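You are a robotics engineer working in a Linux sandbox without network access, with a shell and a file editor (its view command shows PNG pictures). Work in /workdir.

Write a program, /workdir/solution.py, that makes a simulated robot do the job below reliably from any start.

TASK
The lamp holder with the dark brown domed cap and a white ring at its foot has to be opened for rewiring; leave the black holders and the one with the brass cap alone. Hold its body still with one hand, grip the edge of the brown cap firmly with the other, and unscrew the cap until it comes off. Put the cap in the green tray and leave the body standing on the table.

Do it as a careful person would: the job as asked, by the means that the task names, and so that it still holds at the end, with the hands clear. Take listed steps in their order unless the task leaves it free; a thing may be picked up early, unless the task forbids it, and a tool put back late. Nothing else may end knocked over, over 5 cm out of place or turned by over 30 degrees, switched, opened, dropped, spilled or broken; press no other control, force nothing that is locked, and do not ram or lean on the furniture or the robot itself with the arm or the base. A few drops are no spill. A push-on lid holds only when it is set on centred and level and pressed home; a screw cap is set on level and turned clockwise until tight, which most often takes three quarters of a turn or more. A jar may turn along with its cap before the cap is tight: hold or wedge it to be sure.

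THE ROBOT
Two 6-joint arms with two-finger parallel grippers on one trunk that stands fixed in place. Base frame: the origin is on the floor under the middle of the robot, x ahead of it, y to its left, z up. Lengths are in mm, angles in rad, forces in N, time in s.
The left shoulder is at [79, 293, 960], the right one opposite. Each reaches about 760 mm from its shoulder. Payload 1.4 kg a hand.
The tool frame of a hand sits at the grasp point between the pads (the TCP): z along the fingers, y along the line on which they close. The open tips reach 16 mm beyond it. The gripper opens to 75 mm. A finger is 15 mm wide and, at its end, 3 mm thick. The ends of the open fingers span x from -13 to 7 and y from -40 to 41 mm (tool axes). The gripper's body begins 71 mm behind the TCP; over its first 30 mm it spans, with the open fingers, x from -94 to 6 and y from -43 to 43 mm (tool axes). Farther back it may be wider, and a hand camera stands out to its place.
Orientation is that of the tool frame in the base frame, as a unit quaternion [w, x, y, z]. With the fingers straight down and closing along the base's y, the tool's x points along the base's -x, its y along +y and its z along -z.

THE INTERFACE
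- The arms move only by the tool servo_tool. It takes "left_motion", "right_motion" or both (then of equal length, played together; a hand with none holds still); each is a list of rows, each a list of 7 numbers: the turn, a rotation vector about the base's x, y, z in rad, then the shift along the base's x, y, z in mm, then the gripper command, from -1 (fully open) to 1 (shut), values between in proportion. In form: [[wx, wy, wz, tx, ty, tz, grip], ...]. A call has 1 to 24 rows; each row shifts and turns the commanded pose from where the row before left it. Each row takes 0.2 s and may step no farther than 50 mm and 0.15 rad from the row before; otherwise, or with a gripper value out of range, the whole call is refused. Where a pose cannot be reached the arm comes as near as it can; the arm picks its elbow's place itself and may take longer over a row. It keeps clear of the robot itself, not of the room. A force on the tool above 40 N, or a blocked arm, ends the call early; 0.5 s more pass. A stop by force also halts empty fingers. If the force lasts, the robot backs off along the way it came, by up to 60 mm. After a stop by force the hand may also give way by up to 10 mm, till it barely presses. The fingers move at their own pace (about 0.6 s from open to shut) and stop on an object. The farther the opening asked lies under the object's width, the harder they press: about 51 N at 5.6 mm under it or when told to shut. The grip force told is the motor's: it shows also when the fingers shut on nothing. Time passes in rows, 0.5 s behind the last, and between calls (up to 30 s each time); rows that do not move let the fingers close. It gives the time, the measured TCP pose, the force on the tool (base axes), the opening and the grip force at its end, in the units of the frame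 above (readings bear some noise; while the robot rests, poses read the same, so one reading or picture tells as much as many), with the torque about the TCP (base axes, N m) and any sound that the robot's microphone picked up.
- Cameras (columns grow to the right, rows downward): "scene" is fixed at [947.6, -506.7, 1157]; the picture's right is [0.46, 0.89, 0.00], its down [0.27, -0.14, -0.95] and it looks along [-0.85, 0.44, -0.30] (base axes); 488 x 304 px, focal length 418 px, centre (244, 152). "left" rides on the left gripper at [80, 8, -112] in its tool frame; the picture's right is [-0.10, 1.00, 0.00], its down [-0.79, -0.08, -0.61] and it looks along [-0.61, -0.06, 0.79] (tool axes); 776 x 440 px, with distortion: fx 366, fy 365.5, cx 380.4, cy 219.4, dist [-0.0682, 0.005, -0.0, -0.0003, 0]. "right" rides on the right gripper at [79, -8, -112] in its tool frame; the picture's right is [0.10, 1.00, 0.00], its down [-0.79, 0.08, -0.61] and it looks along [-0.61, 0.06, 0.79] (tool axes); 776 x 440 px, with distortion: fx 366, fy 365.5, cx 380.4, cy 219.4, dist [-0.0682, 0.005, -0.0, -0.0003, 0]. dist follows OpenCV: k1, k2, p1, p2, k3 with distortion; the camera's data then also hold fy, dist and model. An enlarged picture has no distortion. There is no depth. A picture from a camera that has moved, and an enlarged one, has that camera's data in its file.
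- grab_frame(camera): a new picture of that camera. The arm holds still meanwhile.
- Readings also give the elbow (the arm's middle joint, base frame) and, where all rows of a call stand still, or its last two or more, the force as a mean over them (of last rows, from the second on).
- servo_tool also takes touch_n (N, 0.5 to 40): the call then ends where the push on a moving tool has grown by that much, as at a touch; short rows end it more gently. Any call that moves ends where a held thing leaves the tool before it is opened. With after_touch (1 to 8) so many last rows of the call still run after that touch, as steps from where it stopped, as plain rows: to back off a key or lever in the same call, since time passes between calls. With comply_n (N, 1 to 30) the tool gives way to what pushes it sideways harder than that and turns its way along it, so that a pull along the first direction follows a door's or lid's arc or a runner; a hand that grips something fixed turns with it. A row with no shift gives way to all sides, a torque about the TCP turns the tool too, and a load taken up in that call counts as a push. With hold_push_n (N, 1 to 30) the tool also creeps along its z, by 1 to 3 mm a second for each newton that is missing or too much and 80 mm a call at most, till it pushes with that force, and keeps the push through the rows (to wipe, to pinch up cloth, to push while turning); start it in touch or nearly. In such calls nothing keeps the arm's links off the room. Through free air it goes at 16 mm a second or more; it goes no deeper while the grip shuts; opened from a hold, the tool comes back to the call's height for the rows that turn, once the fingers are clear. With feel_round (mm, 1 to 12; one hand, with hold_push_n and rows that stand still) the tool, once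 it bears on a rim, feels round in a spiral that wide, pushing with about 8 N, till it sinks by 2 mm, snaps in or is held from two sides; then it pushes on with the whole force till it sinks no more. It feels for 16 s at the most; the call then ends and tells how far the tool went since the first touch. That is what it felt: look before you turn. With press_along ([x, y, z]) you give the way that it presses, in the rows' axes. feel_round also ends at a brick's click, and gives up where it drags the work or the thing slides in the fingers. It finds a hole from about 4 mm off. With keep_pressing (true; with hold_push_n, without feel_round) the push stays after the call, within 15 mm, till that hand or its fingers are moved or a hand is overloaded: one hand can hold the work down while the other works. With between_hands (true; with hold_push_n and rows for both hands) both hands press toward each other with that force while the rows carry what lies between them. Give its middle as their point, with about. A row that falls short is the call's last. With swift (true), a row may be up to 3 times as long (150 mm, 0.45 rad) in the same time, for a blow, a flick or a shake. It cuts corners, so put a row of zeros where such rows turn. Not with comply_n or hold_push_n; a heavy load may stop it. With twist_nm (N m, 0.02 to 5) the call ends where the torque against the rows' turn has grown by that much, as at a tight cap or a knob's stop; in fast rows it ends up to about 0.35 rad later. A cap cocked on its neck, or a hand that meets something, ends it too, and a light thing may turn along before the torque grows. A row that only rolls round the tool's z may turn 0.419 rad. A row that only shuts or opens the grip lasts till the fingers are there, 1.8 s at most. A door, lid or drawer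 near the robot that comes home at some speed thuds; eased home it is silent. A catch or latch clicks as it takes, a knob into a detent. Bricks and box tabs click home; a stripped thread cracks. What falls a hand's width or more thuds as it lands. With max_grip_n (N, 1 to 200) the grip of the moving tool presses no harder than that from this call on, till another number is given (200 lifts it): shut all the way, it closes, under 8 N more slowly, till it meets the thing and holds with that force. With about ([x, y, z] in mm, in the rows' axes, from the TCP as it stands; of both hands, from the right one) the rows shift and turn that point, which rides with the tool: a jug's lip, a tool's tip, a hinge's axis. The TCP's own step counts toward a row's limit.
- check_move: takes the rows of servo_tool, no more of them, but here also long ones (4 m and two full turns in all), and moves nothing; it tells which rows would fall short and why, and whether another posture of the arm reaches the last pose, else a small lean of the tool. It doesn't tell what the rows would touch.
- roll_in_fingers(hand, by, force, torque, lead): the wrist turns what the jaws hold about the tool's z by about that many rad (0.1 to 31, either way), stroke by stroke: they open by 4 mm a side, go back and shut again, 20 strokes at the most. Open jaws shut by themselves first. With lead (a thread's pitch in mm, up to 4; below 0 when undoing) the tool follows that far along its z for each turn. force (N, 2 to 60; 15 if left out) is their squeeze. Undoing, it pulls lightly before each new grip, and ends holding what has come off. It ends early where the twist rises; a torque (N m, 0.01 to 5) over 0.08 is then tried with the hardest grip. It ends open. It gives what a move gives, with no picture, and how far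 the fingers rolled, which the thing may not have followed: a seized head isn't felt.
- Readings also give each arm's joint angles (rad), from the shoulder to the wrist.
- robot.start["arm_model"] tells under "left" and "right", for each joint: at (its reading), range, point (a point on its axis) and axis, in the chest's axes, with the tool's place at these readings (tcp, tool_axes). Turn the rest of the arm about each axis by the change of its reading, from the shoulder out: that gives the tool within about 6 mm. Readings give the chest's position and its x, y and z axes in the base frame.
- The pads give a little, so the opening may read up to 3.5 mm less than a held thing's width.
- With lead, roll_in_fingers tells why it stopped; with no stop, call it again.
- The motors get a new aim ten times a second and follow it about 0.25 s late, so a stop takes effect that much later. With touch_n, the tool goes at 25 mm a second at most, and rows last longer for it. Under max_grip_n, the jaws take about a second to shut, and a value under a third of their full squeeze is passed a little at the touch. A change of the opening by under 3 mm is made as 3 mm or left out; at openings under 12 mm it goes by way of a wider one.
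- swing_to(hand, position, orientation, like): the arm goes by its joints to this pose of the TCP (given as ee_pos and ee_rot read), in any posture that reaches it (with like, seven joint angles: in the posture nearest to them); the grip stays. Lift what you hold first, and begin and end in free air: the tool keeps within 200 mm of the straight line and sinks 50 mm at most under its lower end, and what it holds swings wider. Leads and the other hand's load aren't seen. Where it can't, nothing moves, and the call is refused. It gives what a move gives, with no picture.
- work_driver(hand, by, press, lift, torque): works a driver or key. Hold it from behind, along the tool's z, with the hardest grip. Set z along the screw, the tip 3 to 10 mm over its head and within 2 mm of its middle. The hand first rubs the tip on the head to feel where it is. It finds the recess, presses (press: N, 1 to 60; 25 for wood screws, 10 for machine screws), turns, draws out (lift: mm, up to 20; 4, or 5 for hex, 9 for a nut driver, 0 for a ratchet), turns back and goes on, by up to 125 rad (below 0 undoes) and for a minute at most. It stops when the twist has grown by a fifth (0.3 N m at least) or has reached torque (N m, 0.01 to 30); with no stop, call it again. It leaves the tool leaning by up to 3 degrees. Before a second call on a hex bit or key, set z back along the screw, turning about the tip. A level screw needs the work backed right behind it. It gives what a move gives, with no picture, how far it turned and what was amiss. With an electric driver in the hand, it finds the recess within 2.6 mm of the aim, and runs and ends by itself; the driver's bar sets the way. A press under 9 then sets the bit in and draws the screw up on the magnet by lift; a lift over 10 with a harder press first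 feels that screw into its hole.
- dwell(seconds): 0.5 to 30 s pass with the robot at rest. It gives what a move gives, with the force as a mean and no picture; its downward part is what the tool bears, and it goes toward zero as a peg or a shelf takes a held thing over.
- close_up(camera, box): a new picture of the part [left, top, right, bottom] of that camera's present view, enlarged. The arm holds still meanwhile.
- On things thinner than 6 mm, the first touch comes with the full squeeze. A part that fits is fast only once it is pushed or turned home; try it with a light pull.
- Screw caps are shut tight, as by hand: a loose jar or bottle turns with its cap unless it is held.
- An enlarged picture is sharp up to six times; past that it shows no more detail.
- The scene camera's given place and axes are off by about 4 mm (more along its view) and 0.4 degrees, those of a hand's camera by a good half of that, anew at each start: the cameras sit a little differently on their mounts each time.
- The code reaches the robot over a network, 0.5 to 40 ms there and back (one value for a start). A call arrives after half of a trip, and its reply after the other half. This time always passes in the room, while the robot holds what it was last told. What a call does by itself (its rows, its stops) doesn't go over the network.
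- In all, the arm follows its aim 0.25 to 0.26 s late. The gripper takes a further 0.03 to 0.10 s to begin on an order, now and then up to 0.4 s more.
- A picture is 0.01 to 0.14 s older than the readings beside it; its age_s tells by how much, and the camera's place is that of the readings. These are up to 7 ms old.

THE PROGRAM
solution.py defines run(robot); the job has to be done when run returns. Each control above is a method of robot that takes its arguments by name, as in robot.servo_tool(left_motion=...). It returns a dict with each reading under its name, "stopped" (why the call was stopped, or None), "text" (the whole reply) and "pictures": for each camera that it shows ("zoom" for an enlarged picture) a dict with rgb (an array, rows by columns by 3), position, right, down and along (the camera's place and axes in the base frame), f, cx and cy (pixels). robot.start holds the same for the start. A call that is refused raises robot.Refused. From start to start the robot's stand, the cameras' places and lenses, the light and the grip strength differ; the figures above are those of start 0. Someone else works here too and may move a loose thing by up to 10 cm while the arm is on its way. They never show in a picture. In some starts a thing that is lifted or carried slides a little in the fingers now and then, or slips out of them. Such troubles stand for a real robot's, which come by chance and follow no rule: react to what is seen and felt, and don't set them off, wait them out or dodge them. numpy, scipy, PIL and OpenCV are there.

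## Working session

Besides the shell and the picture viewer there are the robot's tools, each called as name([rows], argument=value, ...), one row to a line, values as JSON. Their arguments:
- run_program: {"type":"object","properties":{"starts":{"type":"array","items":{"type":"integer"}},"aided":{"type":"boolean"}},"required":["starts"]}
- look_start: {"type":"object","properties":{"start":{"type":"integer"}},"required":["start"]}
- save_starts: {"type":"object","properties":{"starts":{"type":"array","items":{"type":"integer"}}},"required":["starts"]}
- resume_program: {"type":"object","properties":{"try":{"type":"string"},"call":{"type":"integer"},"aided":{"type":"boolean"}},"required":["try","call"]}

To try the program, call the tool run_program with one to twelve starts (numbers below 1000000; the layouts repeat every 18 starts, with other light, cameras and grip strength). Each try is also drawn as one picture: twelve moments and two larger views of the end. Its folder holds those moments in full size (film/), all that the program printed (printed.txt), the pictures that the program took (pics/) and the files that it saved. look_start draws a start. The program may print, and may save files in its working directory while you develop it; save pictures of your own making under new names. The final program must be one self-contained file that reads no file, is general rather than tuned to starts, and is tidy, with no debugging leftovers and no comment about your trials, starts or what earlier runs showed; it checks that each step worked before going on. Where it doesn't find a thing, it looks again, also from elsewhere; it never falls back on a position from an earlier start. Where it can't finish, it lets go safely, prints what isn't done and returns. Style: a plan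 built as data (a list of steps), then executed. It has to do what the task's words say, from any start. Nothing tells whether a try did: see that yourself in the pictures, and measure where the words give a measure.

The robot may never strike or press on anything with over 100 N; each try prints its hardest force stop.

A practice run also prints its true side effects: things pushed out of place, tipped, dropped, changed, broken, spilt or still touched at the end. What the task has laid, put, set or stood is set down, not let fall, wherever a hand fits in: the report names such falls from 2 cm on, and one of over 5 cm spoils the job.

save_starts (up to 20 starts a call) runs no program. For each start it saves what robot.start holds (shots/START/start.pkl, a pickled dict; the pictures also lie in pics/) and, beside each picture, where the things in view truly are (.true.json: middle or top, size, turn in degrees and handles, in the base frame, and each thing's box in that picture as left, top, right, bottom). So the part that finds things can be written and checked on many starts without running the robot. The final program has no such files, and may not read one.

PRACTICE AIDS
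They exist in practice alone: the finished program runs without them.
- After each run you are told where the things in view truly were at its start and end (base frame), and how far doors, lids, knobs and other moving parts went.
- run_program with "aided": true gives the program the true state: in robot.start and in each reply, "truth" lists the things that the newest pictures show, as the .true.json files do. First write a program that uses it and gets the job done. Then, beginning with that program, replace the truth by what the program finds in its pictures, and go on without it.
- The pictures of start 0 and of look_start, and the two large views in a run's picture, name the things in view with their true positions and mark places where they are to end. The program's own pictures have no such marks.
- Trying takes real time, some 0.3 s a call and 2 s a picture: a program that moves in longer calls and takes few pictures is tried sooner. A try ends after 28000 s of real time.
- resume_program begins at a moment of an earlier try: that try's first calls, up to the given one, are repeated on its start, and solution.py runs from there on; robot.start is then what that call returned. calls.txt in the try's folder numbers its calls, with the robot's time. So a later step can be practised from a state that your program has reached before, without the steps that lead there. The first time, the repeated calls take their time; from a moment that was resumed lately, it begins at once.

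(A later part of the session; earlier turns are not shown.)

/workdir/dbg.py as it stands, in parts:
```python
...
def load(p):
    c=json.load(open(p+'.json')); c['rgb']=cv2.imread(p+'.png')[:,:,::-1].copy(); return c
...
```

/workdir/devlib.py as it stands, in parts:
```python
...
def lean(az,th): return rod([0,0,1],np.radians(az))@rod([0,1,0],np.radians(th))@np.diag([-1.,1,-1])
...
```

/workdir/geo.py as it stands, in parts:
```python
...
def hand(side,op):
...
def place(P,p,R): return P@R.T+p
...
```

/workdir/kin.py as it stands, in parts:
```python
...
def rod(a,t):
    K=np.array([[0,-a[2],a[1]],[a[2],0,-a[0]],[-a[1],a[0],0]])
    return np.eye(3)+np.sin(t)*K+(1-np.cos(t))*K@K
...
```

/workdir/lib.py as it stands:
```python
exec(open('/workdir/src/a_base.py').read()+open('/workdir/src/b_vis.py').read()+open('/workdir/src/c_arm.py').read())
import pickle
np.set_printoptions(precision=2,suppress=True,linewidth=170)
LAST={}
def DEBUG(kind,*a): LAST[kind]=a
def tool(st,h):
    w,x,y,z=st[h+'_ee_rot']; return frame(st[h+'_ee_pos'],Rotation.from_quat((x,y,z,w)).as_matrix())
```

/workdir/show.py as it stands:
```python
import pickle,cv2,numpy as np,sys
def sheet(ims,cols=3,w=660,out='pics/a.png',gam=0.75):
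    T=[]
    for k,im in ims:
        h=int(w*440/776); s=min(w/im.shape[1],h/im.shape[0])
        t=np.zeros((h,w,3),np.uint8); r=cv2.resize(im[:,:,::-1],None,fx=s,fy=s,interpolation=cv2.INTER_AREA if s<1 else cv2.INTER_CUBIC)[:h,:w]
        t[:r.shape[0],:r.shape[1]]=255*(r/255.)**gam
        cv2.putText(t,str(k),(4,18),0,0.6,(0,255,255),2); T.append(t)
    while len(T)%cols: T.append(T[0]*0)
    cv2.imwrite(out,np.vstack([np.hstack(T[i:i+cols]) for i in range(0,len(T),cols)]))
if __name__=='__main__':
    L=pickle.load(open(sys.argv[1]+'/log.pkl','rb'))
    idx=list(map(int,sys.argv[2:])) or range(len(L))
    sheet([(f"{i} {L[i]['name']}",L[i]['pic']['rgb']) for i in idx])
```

View /workdir/start0/pics/000_scene.png

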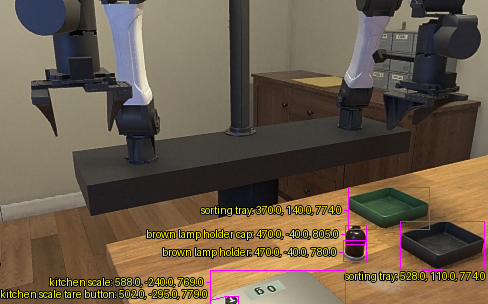

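```bash
cd /workdir && ls runs runs/011_start1 && cat geo.py && cat t11.py && cat kin.py && grep -v '^   #' runs/011_start1/trace.txt | head -120
```

```text
runs:
002_start1
003_start1
004_start1
005_start1
006_start1
007_start0
007_start1
007_start15
007_start2
007_start5
007_start9
008_start1
009_start1
010_start1
011_start1

runs/011_start1:
calls.txt
film
film.png
log.pkl
pics
printed.txt
solution.py
trace.txt
import numpy as np
from scipy.spatial import ConvexHull,cKDTree
from kin import rod,lean,Arm
def surf(V,step=2.0):
    V=np.array(V,float);h=ConvexHull(V);P=[]
    for s in h.simplices:
        a,b,c=V[s]; n=int(max(np.linalg.norm(a-b),np.linalg.norm(a-c),np.linalg.norm(b-c))/step)+1
        i,j=np.mgrid[:n+1,:n+1]; m=i+j<=n
        P.append(a+np.outer(i[m]/n,b-a)+np.outer(j[m]/n,c-a))
    P=np.vstack(P); _,k=np.unique(np.round(P/step*1.5),axis=0,return_index=True)
    return np.vstack([P[k],V])
def box(x,y,z): return [[a,b,c] for a in x for b in y for c in z]
def hand(side,op):
    w=op/2; F=[];U=[]
    for s in (1,-1):
        th=lambda z:3+19*max(0,(16-z)/62)**1.4 if z>-46 else 22
        for poly in ([(5.5,15.5),(-5.7,15.5),(-44,-26),(5.5,-26)],[(5.5,-26),(-44,-26),(-66,-38),(-91,-46),(-91,-62),(5.5,-62)]):
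            F.append(surf([[x,s*(w+t),z] for x,z in poly for t in (0,th(z))],1.5))
    U.append(surf(box((-94,6),(-43,43),(-64,-85)),3))
    U.append(surf(box((-94,-70),(-16,16),(-85,-108)),3))
    U.append(surf([[-44+29*np.cos(a),29*np.sin(a),z] for a in np.arange(0,6.28,.4) for z in (-85,-200)],4))
    cy=8 if side=='left' else -8
    U.append(surf(box((-16,75),(-4+cy/2,4+cy/2),(-117,-125)),2))
    C=np.array(box((-10.5,10.5),(-10.5,10.5),(-10.5,10.5)))@rod([0,1,0],np.radians(-37.6)).T+[83,cy,-120]
    U.append(surf(C,2))
    return np.vstack(F),np.vstack(U)
def place(P,p,R): return P@R.T+p
def hold_pose(th,az=180,past=5,low=4):
    R=lean(az,th); f=-np.array([np.cos(np.radians(az)),np.sin(np.radians(az)),0])
    p=f*(past-(R@[7,0,16])@f)
    p[2]=low-min((R@[-5,0,16])[2],(R@[-91,0,-46])[2])
    return p,R
def cap_pose(th,az,past=4,zc=34):
    R=lean(az,th)
    c=np.array([7,0,16.]) if th>0 else np.array([-5,0,16.])
    if abs(th)<15: pt=np.array([1,0,16.])
    else:
        k=min(12,past/np.cos(np.radians(th))); pt=c-np.sign(th)*np.array([k,0,0])
    return np.array([0,0,zc])-R@pt,R
if __name__=='__main__':
    HF,HU=hand('right',33); CF,CU=hand('left',44)
    for th1 in (30,38,42):
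        p,R=hold_pose(th1); print('hold',th1,p.round(1),'corner z',(p+R@[7,0,16])[2].round(1))
        hf,hu=place(HF,p,R),place(HU,p,R)
        T=cKDTree(np.vstack([hf,hu]))
        print('      rel',*[f'{a:5d}' for a in range(-90,91,15)])
        for th2 in (0,20,30,40,45,50,-45,-55,-62):
            o=[]
            for rel in range(-90,91,15):
                p2,R2=cap_pose(th2,rel+(0 if th2>=0 else 180))
                c=place(np.vstack([CF,CU]),p2,R2); d=T.query(c,distance_upper_bound=40)[0].clip(0,40)
                lo=c[:,2]<70
                o.append(f'{d[lo].min():2.0f}/{d[~lo].min():2.0f}')
            print(f'{th2:4d} z{c[:,2].min():3.0f}',*o)
from geo import *
HF,HU=hand('right',30)
C={op:hand('left',op) for op in (33,42,52)}
for th1,past1 in ((38,3),(40,3),(42,3),(44,3)):
    R=lean(180,th1); p=np.array([past1,0,0])-R@[5.5,0,15.5]; p[2]=2-(R@[-91,0,-46])[2]
    T=cKDTree(np.vstack([place(HF,p,R),place(HU,p,R)]))
    print('hold',th1,past1,'corner A z %.1f'%(p+R@[5.5,0,15.5])[2],' rel',*[f'{a:5d}' for a in range(-35,36,10)])
    for th2,past2 in ((-54,-2),(-57,-2),(-60,-2),(-60,-4),(-63,-2)):
        o=[]
        for rel in range(-35,36,10):
            R2=lean(180+rel,th2); p2=np.array([0,0,36.])+rod([0,0,1],np.radians(rel))@[-past2,0,0]-R2@[5.5,0,15.5]
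            a=b=99
            for op in C:
                c=place(np.vstack(C[op]),p2,R2); m=(np.hypot(c[:,0],c[:,1])<130); d=T.query(c[m],distance_upper_bound=25)[0].clip(0,25); lo=c[m,2]<70
                a=min(a,d[lo].min()); b=min(b,d[~lo].min())
            o.append(f'{a:2.0f}/{b:2.0f}')
        print(f'      {th2:4d} past {past2:2d} cam z {c[np.hypot(c[:,0],c[:,1])>60,2].min():3.0f}     ',*o)
import pickle,numpy as np
from scipy.spatial.transform import Rotation as Rot
from scipy.optimize import least_squares
S=pickle.load(open('shots/0/start.pkl','rb'))
CH=np.array(S['chest position'])
IDX=[0,1,3,4,5,6]
def rod(a,t):
    K=np.array([[0,-a[2],a[1]],[a[2],0,-a[0]],[-a[1],a[0],0]])
    return np.eye(3)+np.sin(t)*K+(1-np.cos(t))*K@K
class Arm:
    def __init__(s,side,S=S):
        m=S['arm_model'][side]
        s.at=np.array(m['at'])[IDX]; s.rng=np.array(m['range'])[IDX]; s.pt=np.array(m['point'])[IDX]+S['chest position']; s.ax=np.array(m['axis'])[IDX]
        s.ax/=np.linalg.norm(s.ax,axis=1)[:,None]
        s.tcp=np.array(m['tcp'])+S['chest position']; s.R=np.array(m['tool_axes']).T
    def fk(s,q,full=False):
        R=np.eye(3);t=np.zeros(3);P=[];A=[]
        for i in range(6):
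            P.append(R@s.pt[i]+t);A.append(R@s.ax[i])
            r=rod(s.ax[i],q[i]-s.at[i]); t=t+R@(s.pt[i]-r@s.pt[i]); R=R@r
        if full: return R@s.tcp+t,R@s.R,np.array(P),np.array(A)
        return R@s.tcp+t,R@s.R
    def ik(s,p,R,q0=None):
        q=s.at.copy() if q0 is None else q0.copy()
        for it in range(100):
            t,r,P,A=s.fk(q,True)
            e=np.r_[(p-t)/200,Rot.from_matrix(R@r.T).as_rotvec()]
            if np.abs(e).max()<1e-4: break
            J=np.vstack([np.cross(A,t-P).T/200,A.T])
            d=np.linalg.solve(J.T@J+1e-3*np.eye(6),J.T@e)
            q+=d*min(1,0.3/np.abs(d).max())
        m=np.minimum(q-s.rng[:,0],s.rng[:,1]-q)
        return q,np.abs(e).max(),m
def lean(az,th):
    "back of the hand toward azimuth az (deg); th>0: camera up (B), th<0: camera down, back toward az+180"
    R0=np.diag([-1.,1,-1])
    return rod([0,0,1],np.radians(az))@rod([0,1,0],np.radians(th))@R0
if __name__=='__main__':
    print(lean(0,40))
    for H in ([420,-90],[470,-40],[520,-90]):
      for side in ('left','right'):
        a=Arm(side)
        for th,z in ((42,785),(55,805),(-55,805)):
            out=[]
            for az in range(-180,180,15):
                q,e,m=a.ik(np.r_[H,z],lean(az,th))
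                if e<1e-3 and m.min()>0: out.append(f'{az}:{np.degrees(m.min()):.0f}(j{m.argmin()})')
            print(H,side,th,' '.join(out))
[0] left lens [ 3.9 -0.1 -0.1] 0.96
[1] right lens [ 2.1 -1.6 -2.1] 0.94
[2] right sees foot [425.6 -87.9 761.2] moved [5.6 2.1 1.2] axis [-1.   1.8] lift 0.0 share 0.79
[3] right sees foot [425.8 -87.4 762. ] moved [0.2 0.5 0.8] axis [-1.4  1.7] lift 0.0 share 0.84
[4] right sees foot [423.4 -85.8 760.9] moved [-2.4  1.6 -1.1] axis [-1.6  1.3] lift 0.0 share 0.78
[4] picked 34.0
[4] touch True at [ 324.8 -198.5  775.1] expected [ 320.2 -199.4  776.3]
[5] right sees foot [ 317.5 -201.7  760.4] moved [-1.  -1.5  1. ] axis [-1.   1.7] lift 0.0 share 0.78
[6] right sees foot [ 307.8 -203.9  748.4] moved [ -9.7  -2.2 -12. ] axis [0.5 1.1] lift 0.0 share 0.82
[7] right sees foot [ 308.3 -204.   753.2] moved [ 0.5 -0.1  4.8] axis [0.5 1.3] lift 0.0 share 0.84
[8] right sees foot [ 308.3 -202.6  753.5] moved [0.1 1.4 0.3] axis [0.5 1.3] lift 0.0 share 0.84
[9] right sees foot [ 308.6 -201.7  754.4] moved [0.2 0.9 0.9] axis [0.4 1.9] lift 0.0 share 0.85
[9] touch True at [ 307.9 -198.6  763.3] expected [ 307.3 -197.6  765.3]
[10] right sees foot [ 308.5 -202.1  754.7] moved [-0.1 -0.4  0.3] axis [0.5 1.8] lift 0.0 share 0.88
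[10] tip in holder [-0.6  3.2  8.6]
[10] held 34.2
[11] right sees foot [ 308.4 -202.3  754.1] moved [-0.  -0.2 -0.6] axis [0.8 1.6] lift 0.0 share 0.91
[13] left sees foot [ 310.9 -226.7  786.9] moved [  0.9 -21.7  26.9] axis [-1.6  3. ] lift 0.0 share 0.75
[14] left sees foot [ 308.7 -225.8  785.4] moved [-2.2  0.8 -1.5] axis [-2.6  4.2] lift 0.0 share 0.65
[15] left sees foot [ 306.4 -224.2  785.3] moved [-2.3  1.6 -0.1] axis [-2.6  4.2] lift 0.0 share 0.74
[16] left sees foot [ 305.3 -223.9  784.5] moved [-1.   0.3 -0.8] axis [-2.5  4.5] lift 0.0 share 0.85
[17] left sees foot [ 303.6 -223.   784.4] moved [-1.7  1.  -0.1] axis [-2.1  4.9] lift 0.0 share 0.85
[18] left sees foot [ 303.7 -222.8  784.5] moved [0.1 0.2 0.1] axis [-2.3  5.2] lift 0.0 share 0.88
[20] left sees foot [ 307.7 -223.1  779.8] moved [ 2.4  0.9 -4.7] axis [-2.4  4.2] lift 0.0 share 0.73
[22] left sees foot [ 308.8 -223.2  780.7] moved [ 1.1 -0.1  0.9] axis [-3.1  4. ] lift 0.0 share 0.78
[22] stroke 0 32.0 hold 34.2 rise [2.2 2. ]
[23] left sees foot [ 303.7 -221.3  786.3] moved [0.  1.5 1.9] axis [-2.2  5.4] lift 0.0 share 0.85
[24] left sees foot [ 307.1 -221.1  781.3] moved [-1.7  2.1  0.6] axis [-2.7  3.8] lift 0.0 share 0.77
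[24] stroke 1 32.2 hold 34.2 rise [2.1 1.7]
[25] left sees foot [ 303.7 -220.8  786.4] moved [-0.1  0.5  0.1] axis [-2.2  5.9] lift 0.26 share 0.86
[26] left sees foot [ 306.7 -220.6  781.4] moved [-0.4  0.5  0.1] axis [-2.4  4.8] lift 0.0 share 0.76
[26] stroke 2 31.5 hold 34.2 rise [2.5 1.3]
[27] left sees foot [ 302.8 -220.   786.7] moved [-0.9  0.8  0.3] axis [-2.2  6. ] lift 0.26 share 0.81
[28] left sees foot [ 306.8 -219.7  781.5] moved [0.1 0.9 0.1] axis [-2.7  5.3] lift 0.23 share 0.82
[28] stroke 3 31.8 hold 34.2 rise [1.8 1.7]
[29] left sees foot [ 302.7 -219.8  786.3] moved [-0.   0.2 -0.4] axis [-2.3  5.9] lift 0.47 share 0.78
[30] left sees foot [ 307.3 -219.6  781.9] moved [0.5 0.1 0.4] axis [-2.8  5.6] lift 0.34 share 0.79
[30] stroke 4 32.0 hold 34.2 rise [2.1 1.6]
[31] left sees foot [ 302.4 -219.6  786.4] moved [-0.4  0.1  0.1] axis [-2.1  6. ] lift 0.66 share 0.77
[32] left sees foot [ 306.4 -219.8  781.2] moved [-0.9 -0.2 -0.7] axis [-2.6  5.4] lift 0.63 share 0.77
[32] stroke 5 31.8 hold 34.2 rise [2.4 1.7]
[33] left sees foot [ 303.6 -220.4  786. ] moved [ 1.2 -0.7 -0.4] axis [-1.9  5.9] lift 1.12 share 0.84
[34] left sees foot [ 306.5 -220.3  781.6] moved [ 0.1 -0.5  0.5] axis [-2.6  4.8] lift 0.89 share 0.75
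[34] stroke 6 31.5 hold 34.2 rise [2.1 1.8]
[35] left sees foot [ 303.8 -220.6  785.9] moved [ 0.2 -0.3 -0.1] axis [-1.7  5.5] lift 1.4 share 0.82
[36] left sees foot [ 306.6 -220.3  780.5] moved [ 0.1 -0.  -1.1] axis [-2.1  4.3] lift 1.13 share 0.75
[36] stroke 7 31.2 hold 34.2 rise [2.  1.3]
[37] left sees foot [ 303.7 -221.4  785.6] moved [-0.1 -0.8 -0.3] axis [-1.7  5.4] lift 1.61 share 0.82
[38] left sees foot [ 306.4 -220.7  780.6] moved [-0.2 -0.5  0.1] axis [-2.2  4.2] lift 1.3 share 0.72
[38] stroke 8 32.0 hold 34.2 rise [2.  1.4]
[39] left sees foot [ 302.5 -220.9  786.2] moved [-1.3  0.5  0.6] axis [-1.7  5. ] lift 1.67 share 0.80
[40] left sees foot [ 306.6 -220.3  781.2] moved [0.2 0.4 0.6] axis [-2.2  4. ] lift 1.54 share 0.73
[40] stroke 9 31.5 hold 34.2 rise [2.4 2.4]
[41] left sees foot [ 302.8 -221.2  785.9] moved [ 0.3 -0.3 -0.3] axis [-1.8  5.4] lift 2.05 share 0.81
[42] left sees foot [ 306.7 -220.7  781.5] moved [ 0.2 -0.5  0.3] axis [-2.4  4.3] lift 1.8 share 0.74
[42] stroke 10 31.5 hold 34.2 rise [3.1 1.7]
[43] left sees foot [ 302.4 -221.6  785.9] moved [-0.4 -0.4  0.1] axis [-1.8  5.7] lift 2.29 share 0.80
[44] left sees foot [ 306.7 -220.5  781.5] moved [-0.1  0.3 -0. ] axis [-2.5  4.6] lift 1.99 share 0.76
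[44] stroke 11 32.0 hold 34.2 rise [2.3 2.2]
[45] left sees foot [ 302.4 -221.1  786.1] moved [0.1 0.4 0.1] axis [-1.7  5.9] lift 2.55 share 0.79
[46] left sees foot [ 306.9 -220.4  781.4] moved [ 0.2  0.1 -0.1] axis [-2.5  5. ] lift 2.18 share 0.73
[46] stroke 12 31.5 hold 34.2 rise [2.2 1.6]
[47] left sees foot [ 302.3 -221.3  786. ] moved [-0.2 -0.2 -0. ] axis [-1.8  5.9] lift 2.71 share 0.82
[48] left sees foot [ 307.  -220.4  781.4] moved [ 0.1 -0.1  0. ] axis [-2.3  4.8] lift 2.46 share 0.73
[48] stroke 13 32.0 hold 34.2 rise [4.4 0. ]
[49] left sees foot [ 303.  -221.8  785.4] moved [ 0.8 -0.5 -0.6] axis [-2.   6.4] lift 2.88 share 0.80
[50] left sees foot [ 307.6 -220.8  781.2] moved [ 0.6 -0.4 -0.2] axis [-2.7  5.2] lift 2.57 share 0.73
```

```bash
cd /workdir && cat > t12.py <<'EOF'
from geo import *
HF,HU=hand('right',31)
C={op:hand('left',op) for op in (33,40,48)}
for th1,past1 in ((37.5,3),(41,5),(43,5)):
    R=lean(180,th1); p=np.array([past1,0,0])-R@[5.5,0,15.5]; p[2]=-1-(R@[-91,0,-46])[2]
    T=cKDTree(np.vstack([place(HF,p,R),place(HU,p,R)]))
    print('hold',th1,past1,'corner A z %.1f'%(p+R@[5.5,0,15.5])[2],' rel',*[f'{a:5d}' for a in range(-32,33,8)])
    for th2,past2,z in ((-59,-2,37),(-59,1.5,35.5),(-61,1.5,35.5),(-61,1.5,48)):
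        o=[]
        for rel in range(-32,33,8):
            R2=lean(180+rel,th2); p2=np.array([0,0,z])+rod([0,0,1],np.radians(rel))@[-past2,0,0]-R2@[5.5,0,15.5]
            a=b=99
            for op in C:
                c=place(np.vstack(C[op]),p2,R2); m=(np.hypot(c[:,0],c[:,1])<130); d=T.query(c[m],distance_upper_bound=25)[0].clip(0,25); lo=c[m,2]<70
                a=min(a,d[lo].min()); b=min(b,d[~lo].min())
            o.append(f'{a:2.0f}/{b:2.0f}')
        print(f'   {th2:4d} past {past2:4.1f} z{z:4.1f} cam z {c[np.hypot(c[:,0],c[:,1])>60,2].min():3.0f}   ',*o)
EOF
python t12.py; python - <<'EOF'
import pickle
from show import sheet
ims=[]
for s in (0,1,2):
    L=pickle.load(open(f'runs/007_start{s}/log.pkl','rb'))
    for i in (0,3,5): ims.append((f'{s}:{i}',L[i]['pic']['rgb']))
sheet(ims,gam=1)
EOF
```

```text
hold 37.5 3 corner A z 9.0  rel   -32   -24   -16    -8     0     8    16    24    32
    -59 past -2.0 z37.0 cam z  29     5/15  7/16 10/17 13/15 16/13 13/10 10/ 7  7/ 5  5/ 2
    -59 past  1.5 z35.5 cam z  27     2/13  4/14  7/14 10/12 13/10 10/ 7  7/ 5  4/ 3  2/ 2
    -61 past  1.5 z35.5 cam z  21     2/15  4/16  7/17 10/16 13/13 10/11  7/ 8  4/ 6  2/ 4
    -61 past  1.5 z48.0 cam z  34     9/15 12/16 14/17 17/15 20/13 17/10 14/ 8 12/ 5  9/ 2
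hold 41 5 corner A z 15.9  rel   -32   -24   -16    -8     0     8    16    24    32
    -59 past -2.0 z37.0 cam z  29     1/19  3/21  6/22  9/23 12/21  9/18  6/16  3/13  1/11
    -59 past  1.5 z35.5 cam z  27     0/17  0/18  3/20  5/20  8/18  5/16  3/14  0/12  0/10
    -61 past  1.5 z35.5 cam z  21     0/20  0/22  3/23  5/24  8/22  5/20  3/17  0/15  0/12
    -61 past  1.5 z48.0 cam z  34     6/18  8/20 11/21 13/22 16/20 13/17 11/14  8/11  6/ 8
hold 43 5 corner A z 19.8  rel   -32   -24   -16    -8     0     8    16    24    32
    -59 past -2.0 z37.0 cam z  29     0/20  2/23  5/25  7/25 10/25  7/24  5/21  2/19  0/16
    -59 past  1.5 z35.5 cam z  27     0/18  0/21  1/24  4/25  6/24  4/22  1/19  0/17  0/15
    -61 past  1.5 z35.5 cam z  21     0/19  0/22  1/25  4/25  6/25  4/25  1/23  0/20  0/17
    -61 past  1.5 z48.0 cam z  34     4/17  7/20  9/23 12/25 14/25 12/22  9/19  7/16  4/12
```

View /workdir/pics/a.png

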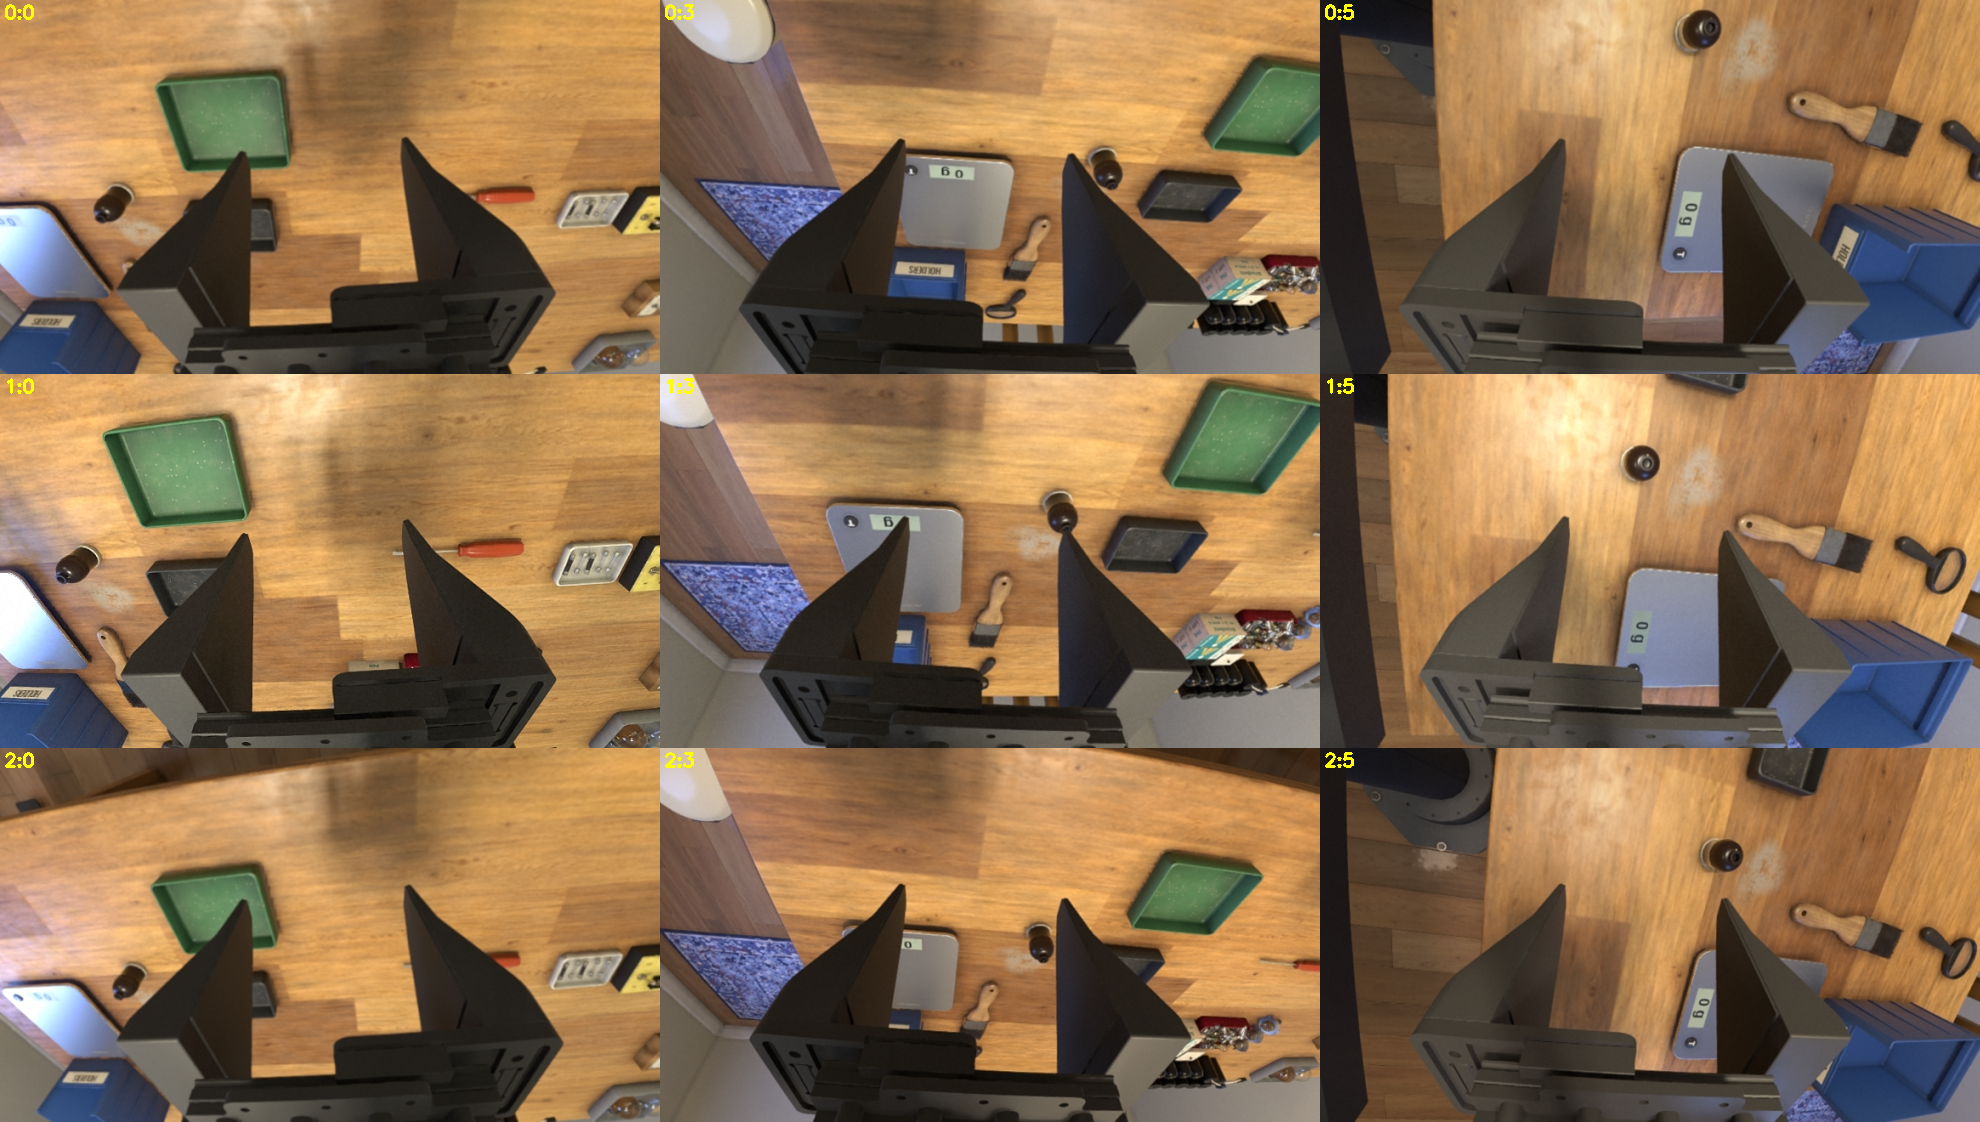

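```bash
cd /workdir && python - <<'EOF'
from lib import *
import json
for s in range(18):
    S=pickle.load(open(f'shots/{s}/start.pkl','rb'))
    p=S['pictures']['scene']
    print(s, np.array(S['left_ee_pos']), np.array(S['right_ee_pos']), np.array(S['chest position']), 'scene',np.array(p['position']).round(0), p['rgb'].shape[:2], S['pictures']['left']['rgb'].shape[:2], round(S['pictures']['left']['f']), S['left_opening'])
names={}
import glob
for f in glob.glob('shots/0/pics/*.true.json')+glob.glob('shots/3/pics/*.true.json'):
    T=json.load(open(f))
    T=T if isinstance(T,list) else T.get('things',T)
    for t in T: names[(t['name'],tuple(t.get('centre',t.get('top',[0]))))]=t.get('size')
for k,v in sorted(names.items()): print(k,v)
EOF
```

```text
0 [356.6 169.5 957.2] [ 277.1 -439.9 1004.7] [ -0.1  -0.2 959.8] scene [ 948. -507. 1157.] (304, 488) (440, 776) 366 74.9
1 [317.4 107.4 958. ] [ 308.4 -124.1  996. ] [ -0.1   0.2 959.9] scene [ 939.   11. 1047.] (304, 488) (440, 776) 366 75.0
2 [312.  116.7 956.4] [ 260.7 -466.4  956.2] [  0.1   0.1 960. ] scene [ 891. -741. 1054.] (304, 488) (440, 776) 366 75.1
3 [ 284.1  174.2 1023.5] [ 314.4 -110.4  957.5] [  0.1   0.  960.1] scene [ 880.  339. 1155.] (304, 488) (440, 776) 366 75.0
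4 [352.  177.5 957.6] [ 258.5 -464.  1002.9] [ -0.2   0.  960. ] scene [1026.  -97. 1088.] (304, 488) (440, 776) 366 75.0
5 [355.8 167.4 957.6] [ 323.3 -525.6  957.7] [ -0.    0.1 959.9] scene [ 940. -670. 1174.] (304, 488) (440, 776) 366 75.1
6 [340.6 202.4 958.2] [ 278.5 -441.8  956.2] [  0.    0.1 959.8] scene [ 970. -460. 1156.] (304, 488) (440, 776) 366 74.9
7 [ 257.8   86.9 1021.4] [ 258.8 -464.1 1020.9] [  0.   0. 960.] scene [ 800.  314. 1245.] (304, 488) (440, 776) 366 75.0
8 [315. 110. 958.] [ 323.6 -525.7  957.7] [  0.   -0.2 960. ] scene [1133. -408. 1062.] (304, 488) (440, 776) 366 75.0
9 [301.7 143.9 991. ] [ 278.3 -441.8  956. ] [  0.1   0.1 960. ] scene [ 170.  607. 1117.] (304, 488) (440, 776) 366 75.0
10 [ 252.2  102.3 1012.7] [ 351.1 -182.1  957.5] [  0.1  -0.  960. ] scene [ 883. -186. 1213.] (304, 488) (440, 776) 366 74.9
11 [ 299.8  146.3 1003.3] [ 306.4 -130.7  957.6] [  0.   -0.  959.9] scene [ 998.  258. 1043.] (304, 488) (440, 776) 366 74.9
12 [308.  125.  980.5] [ 302.7 -138.9 1004.4] [  0.  -0. 960.] scene [ 887.  245. 1059.] (304, 488) (440, 776) 366 75.1
13 [317.3  98.9 958.4] [ 304.9 -135.2  958.4] [  0.1   0.1 960.1] scene [ 952.  273. 1110.] (304, 488) (440, 776) 366 75.0
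14 [314.2 115.8 957.7] [ 304.2 -136.2  957.7] [  0.    0.1 960. ] scene [ 748. -443. 1156.] (304, 488) (440, 776) 366 75.1
15 [307.1 128.3 957.7] [ 289.  -164.5 1005.1] [  0.   -0.1 960. ] scene [ 975. -298. 1043.] (304, 488) (440, 776) 366 75.0
16 [305.7 130.7 957.7] [ 307.8 -126.7  957.7] [ -0.1  -0.  959.9] scene [ -51.  585. 1145.] (304, 488) (440, 776) 366 74.9
17 [299.8 145.3 996.6] [ 259.9 -462.7 1017.4] [ -0.1  -0.1 959.9] scene [ 939.  317. 1130.] (304, 488) (440, 776) 366 75.0
('brown lamp holder', (470.0, -40.0, 780.0)) [36.0, 36.0, 41.0]
('brown lamp holder cap', (470.0, -40.0, 805.0)) [36.0, 36.0, 24.0]
('kitchen scale', (588.0, -240.0, 769.0)) [170.0, 220.0, 18.0]
('kitchen scale tare button', (502.0, -295.0, 779.0)) None
('lot two bulb carton flap', (735.0, 304.0, 783.0)) None
('screwdriver', (495.0, 449.0, 768.0)) [22.0, 19.0, 159.0]
('sorting tray', (370.0, 140.0, 774.0)) [110.0, 130.0, 28.0]
('sorting tray', (528.0, 110.0, 774.0)) [84.0, 120.0, 28.0]
```

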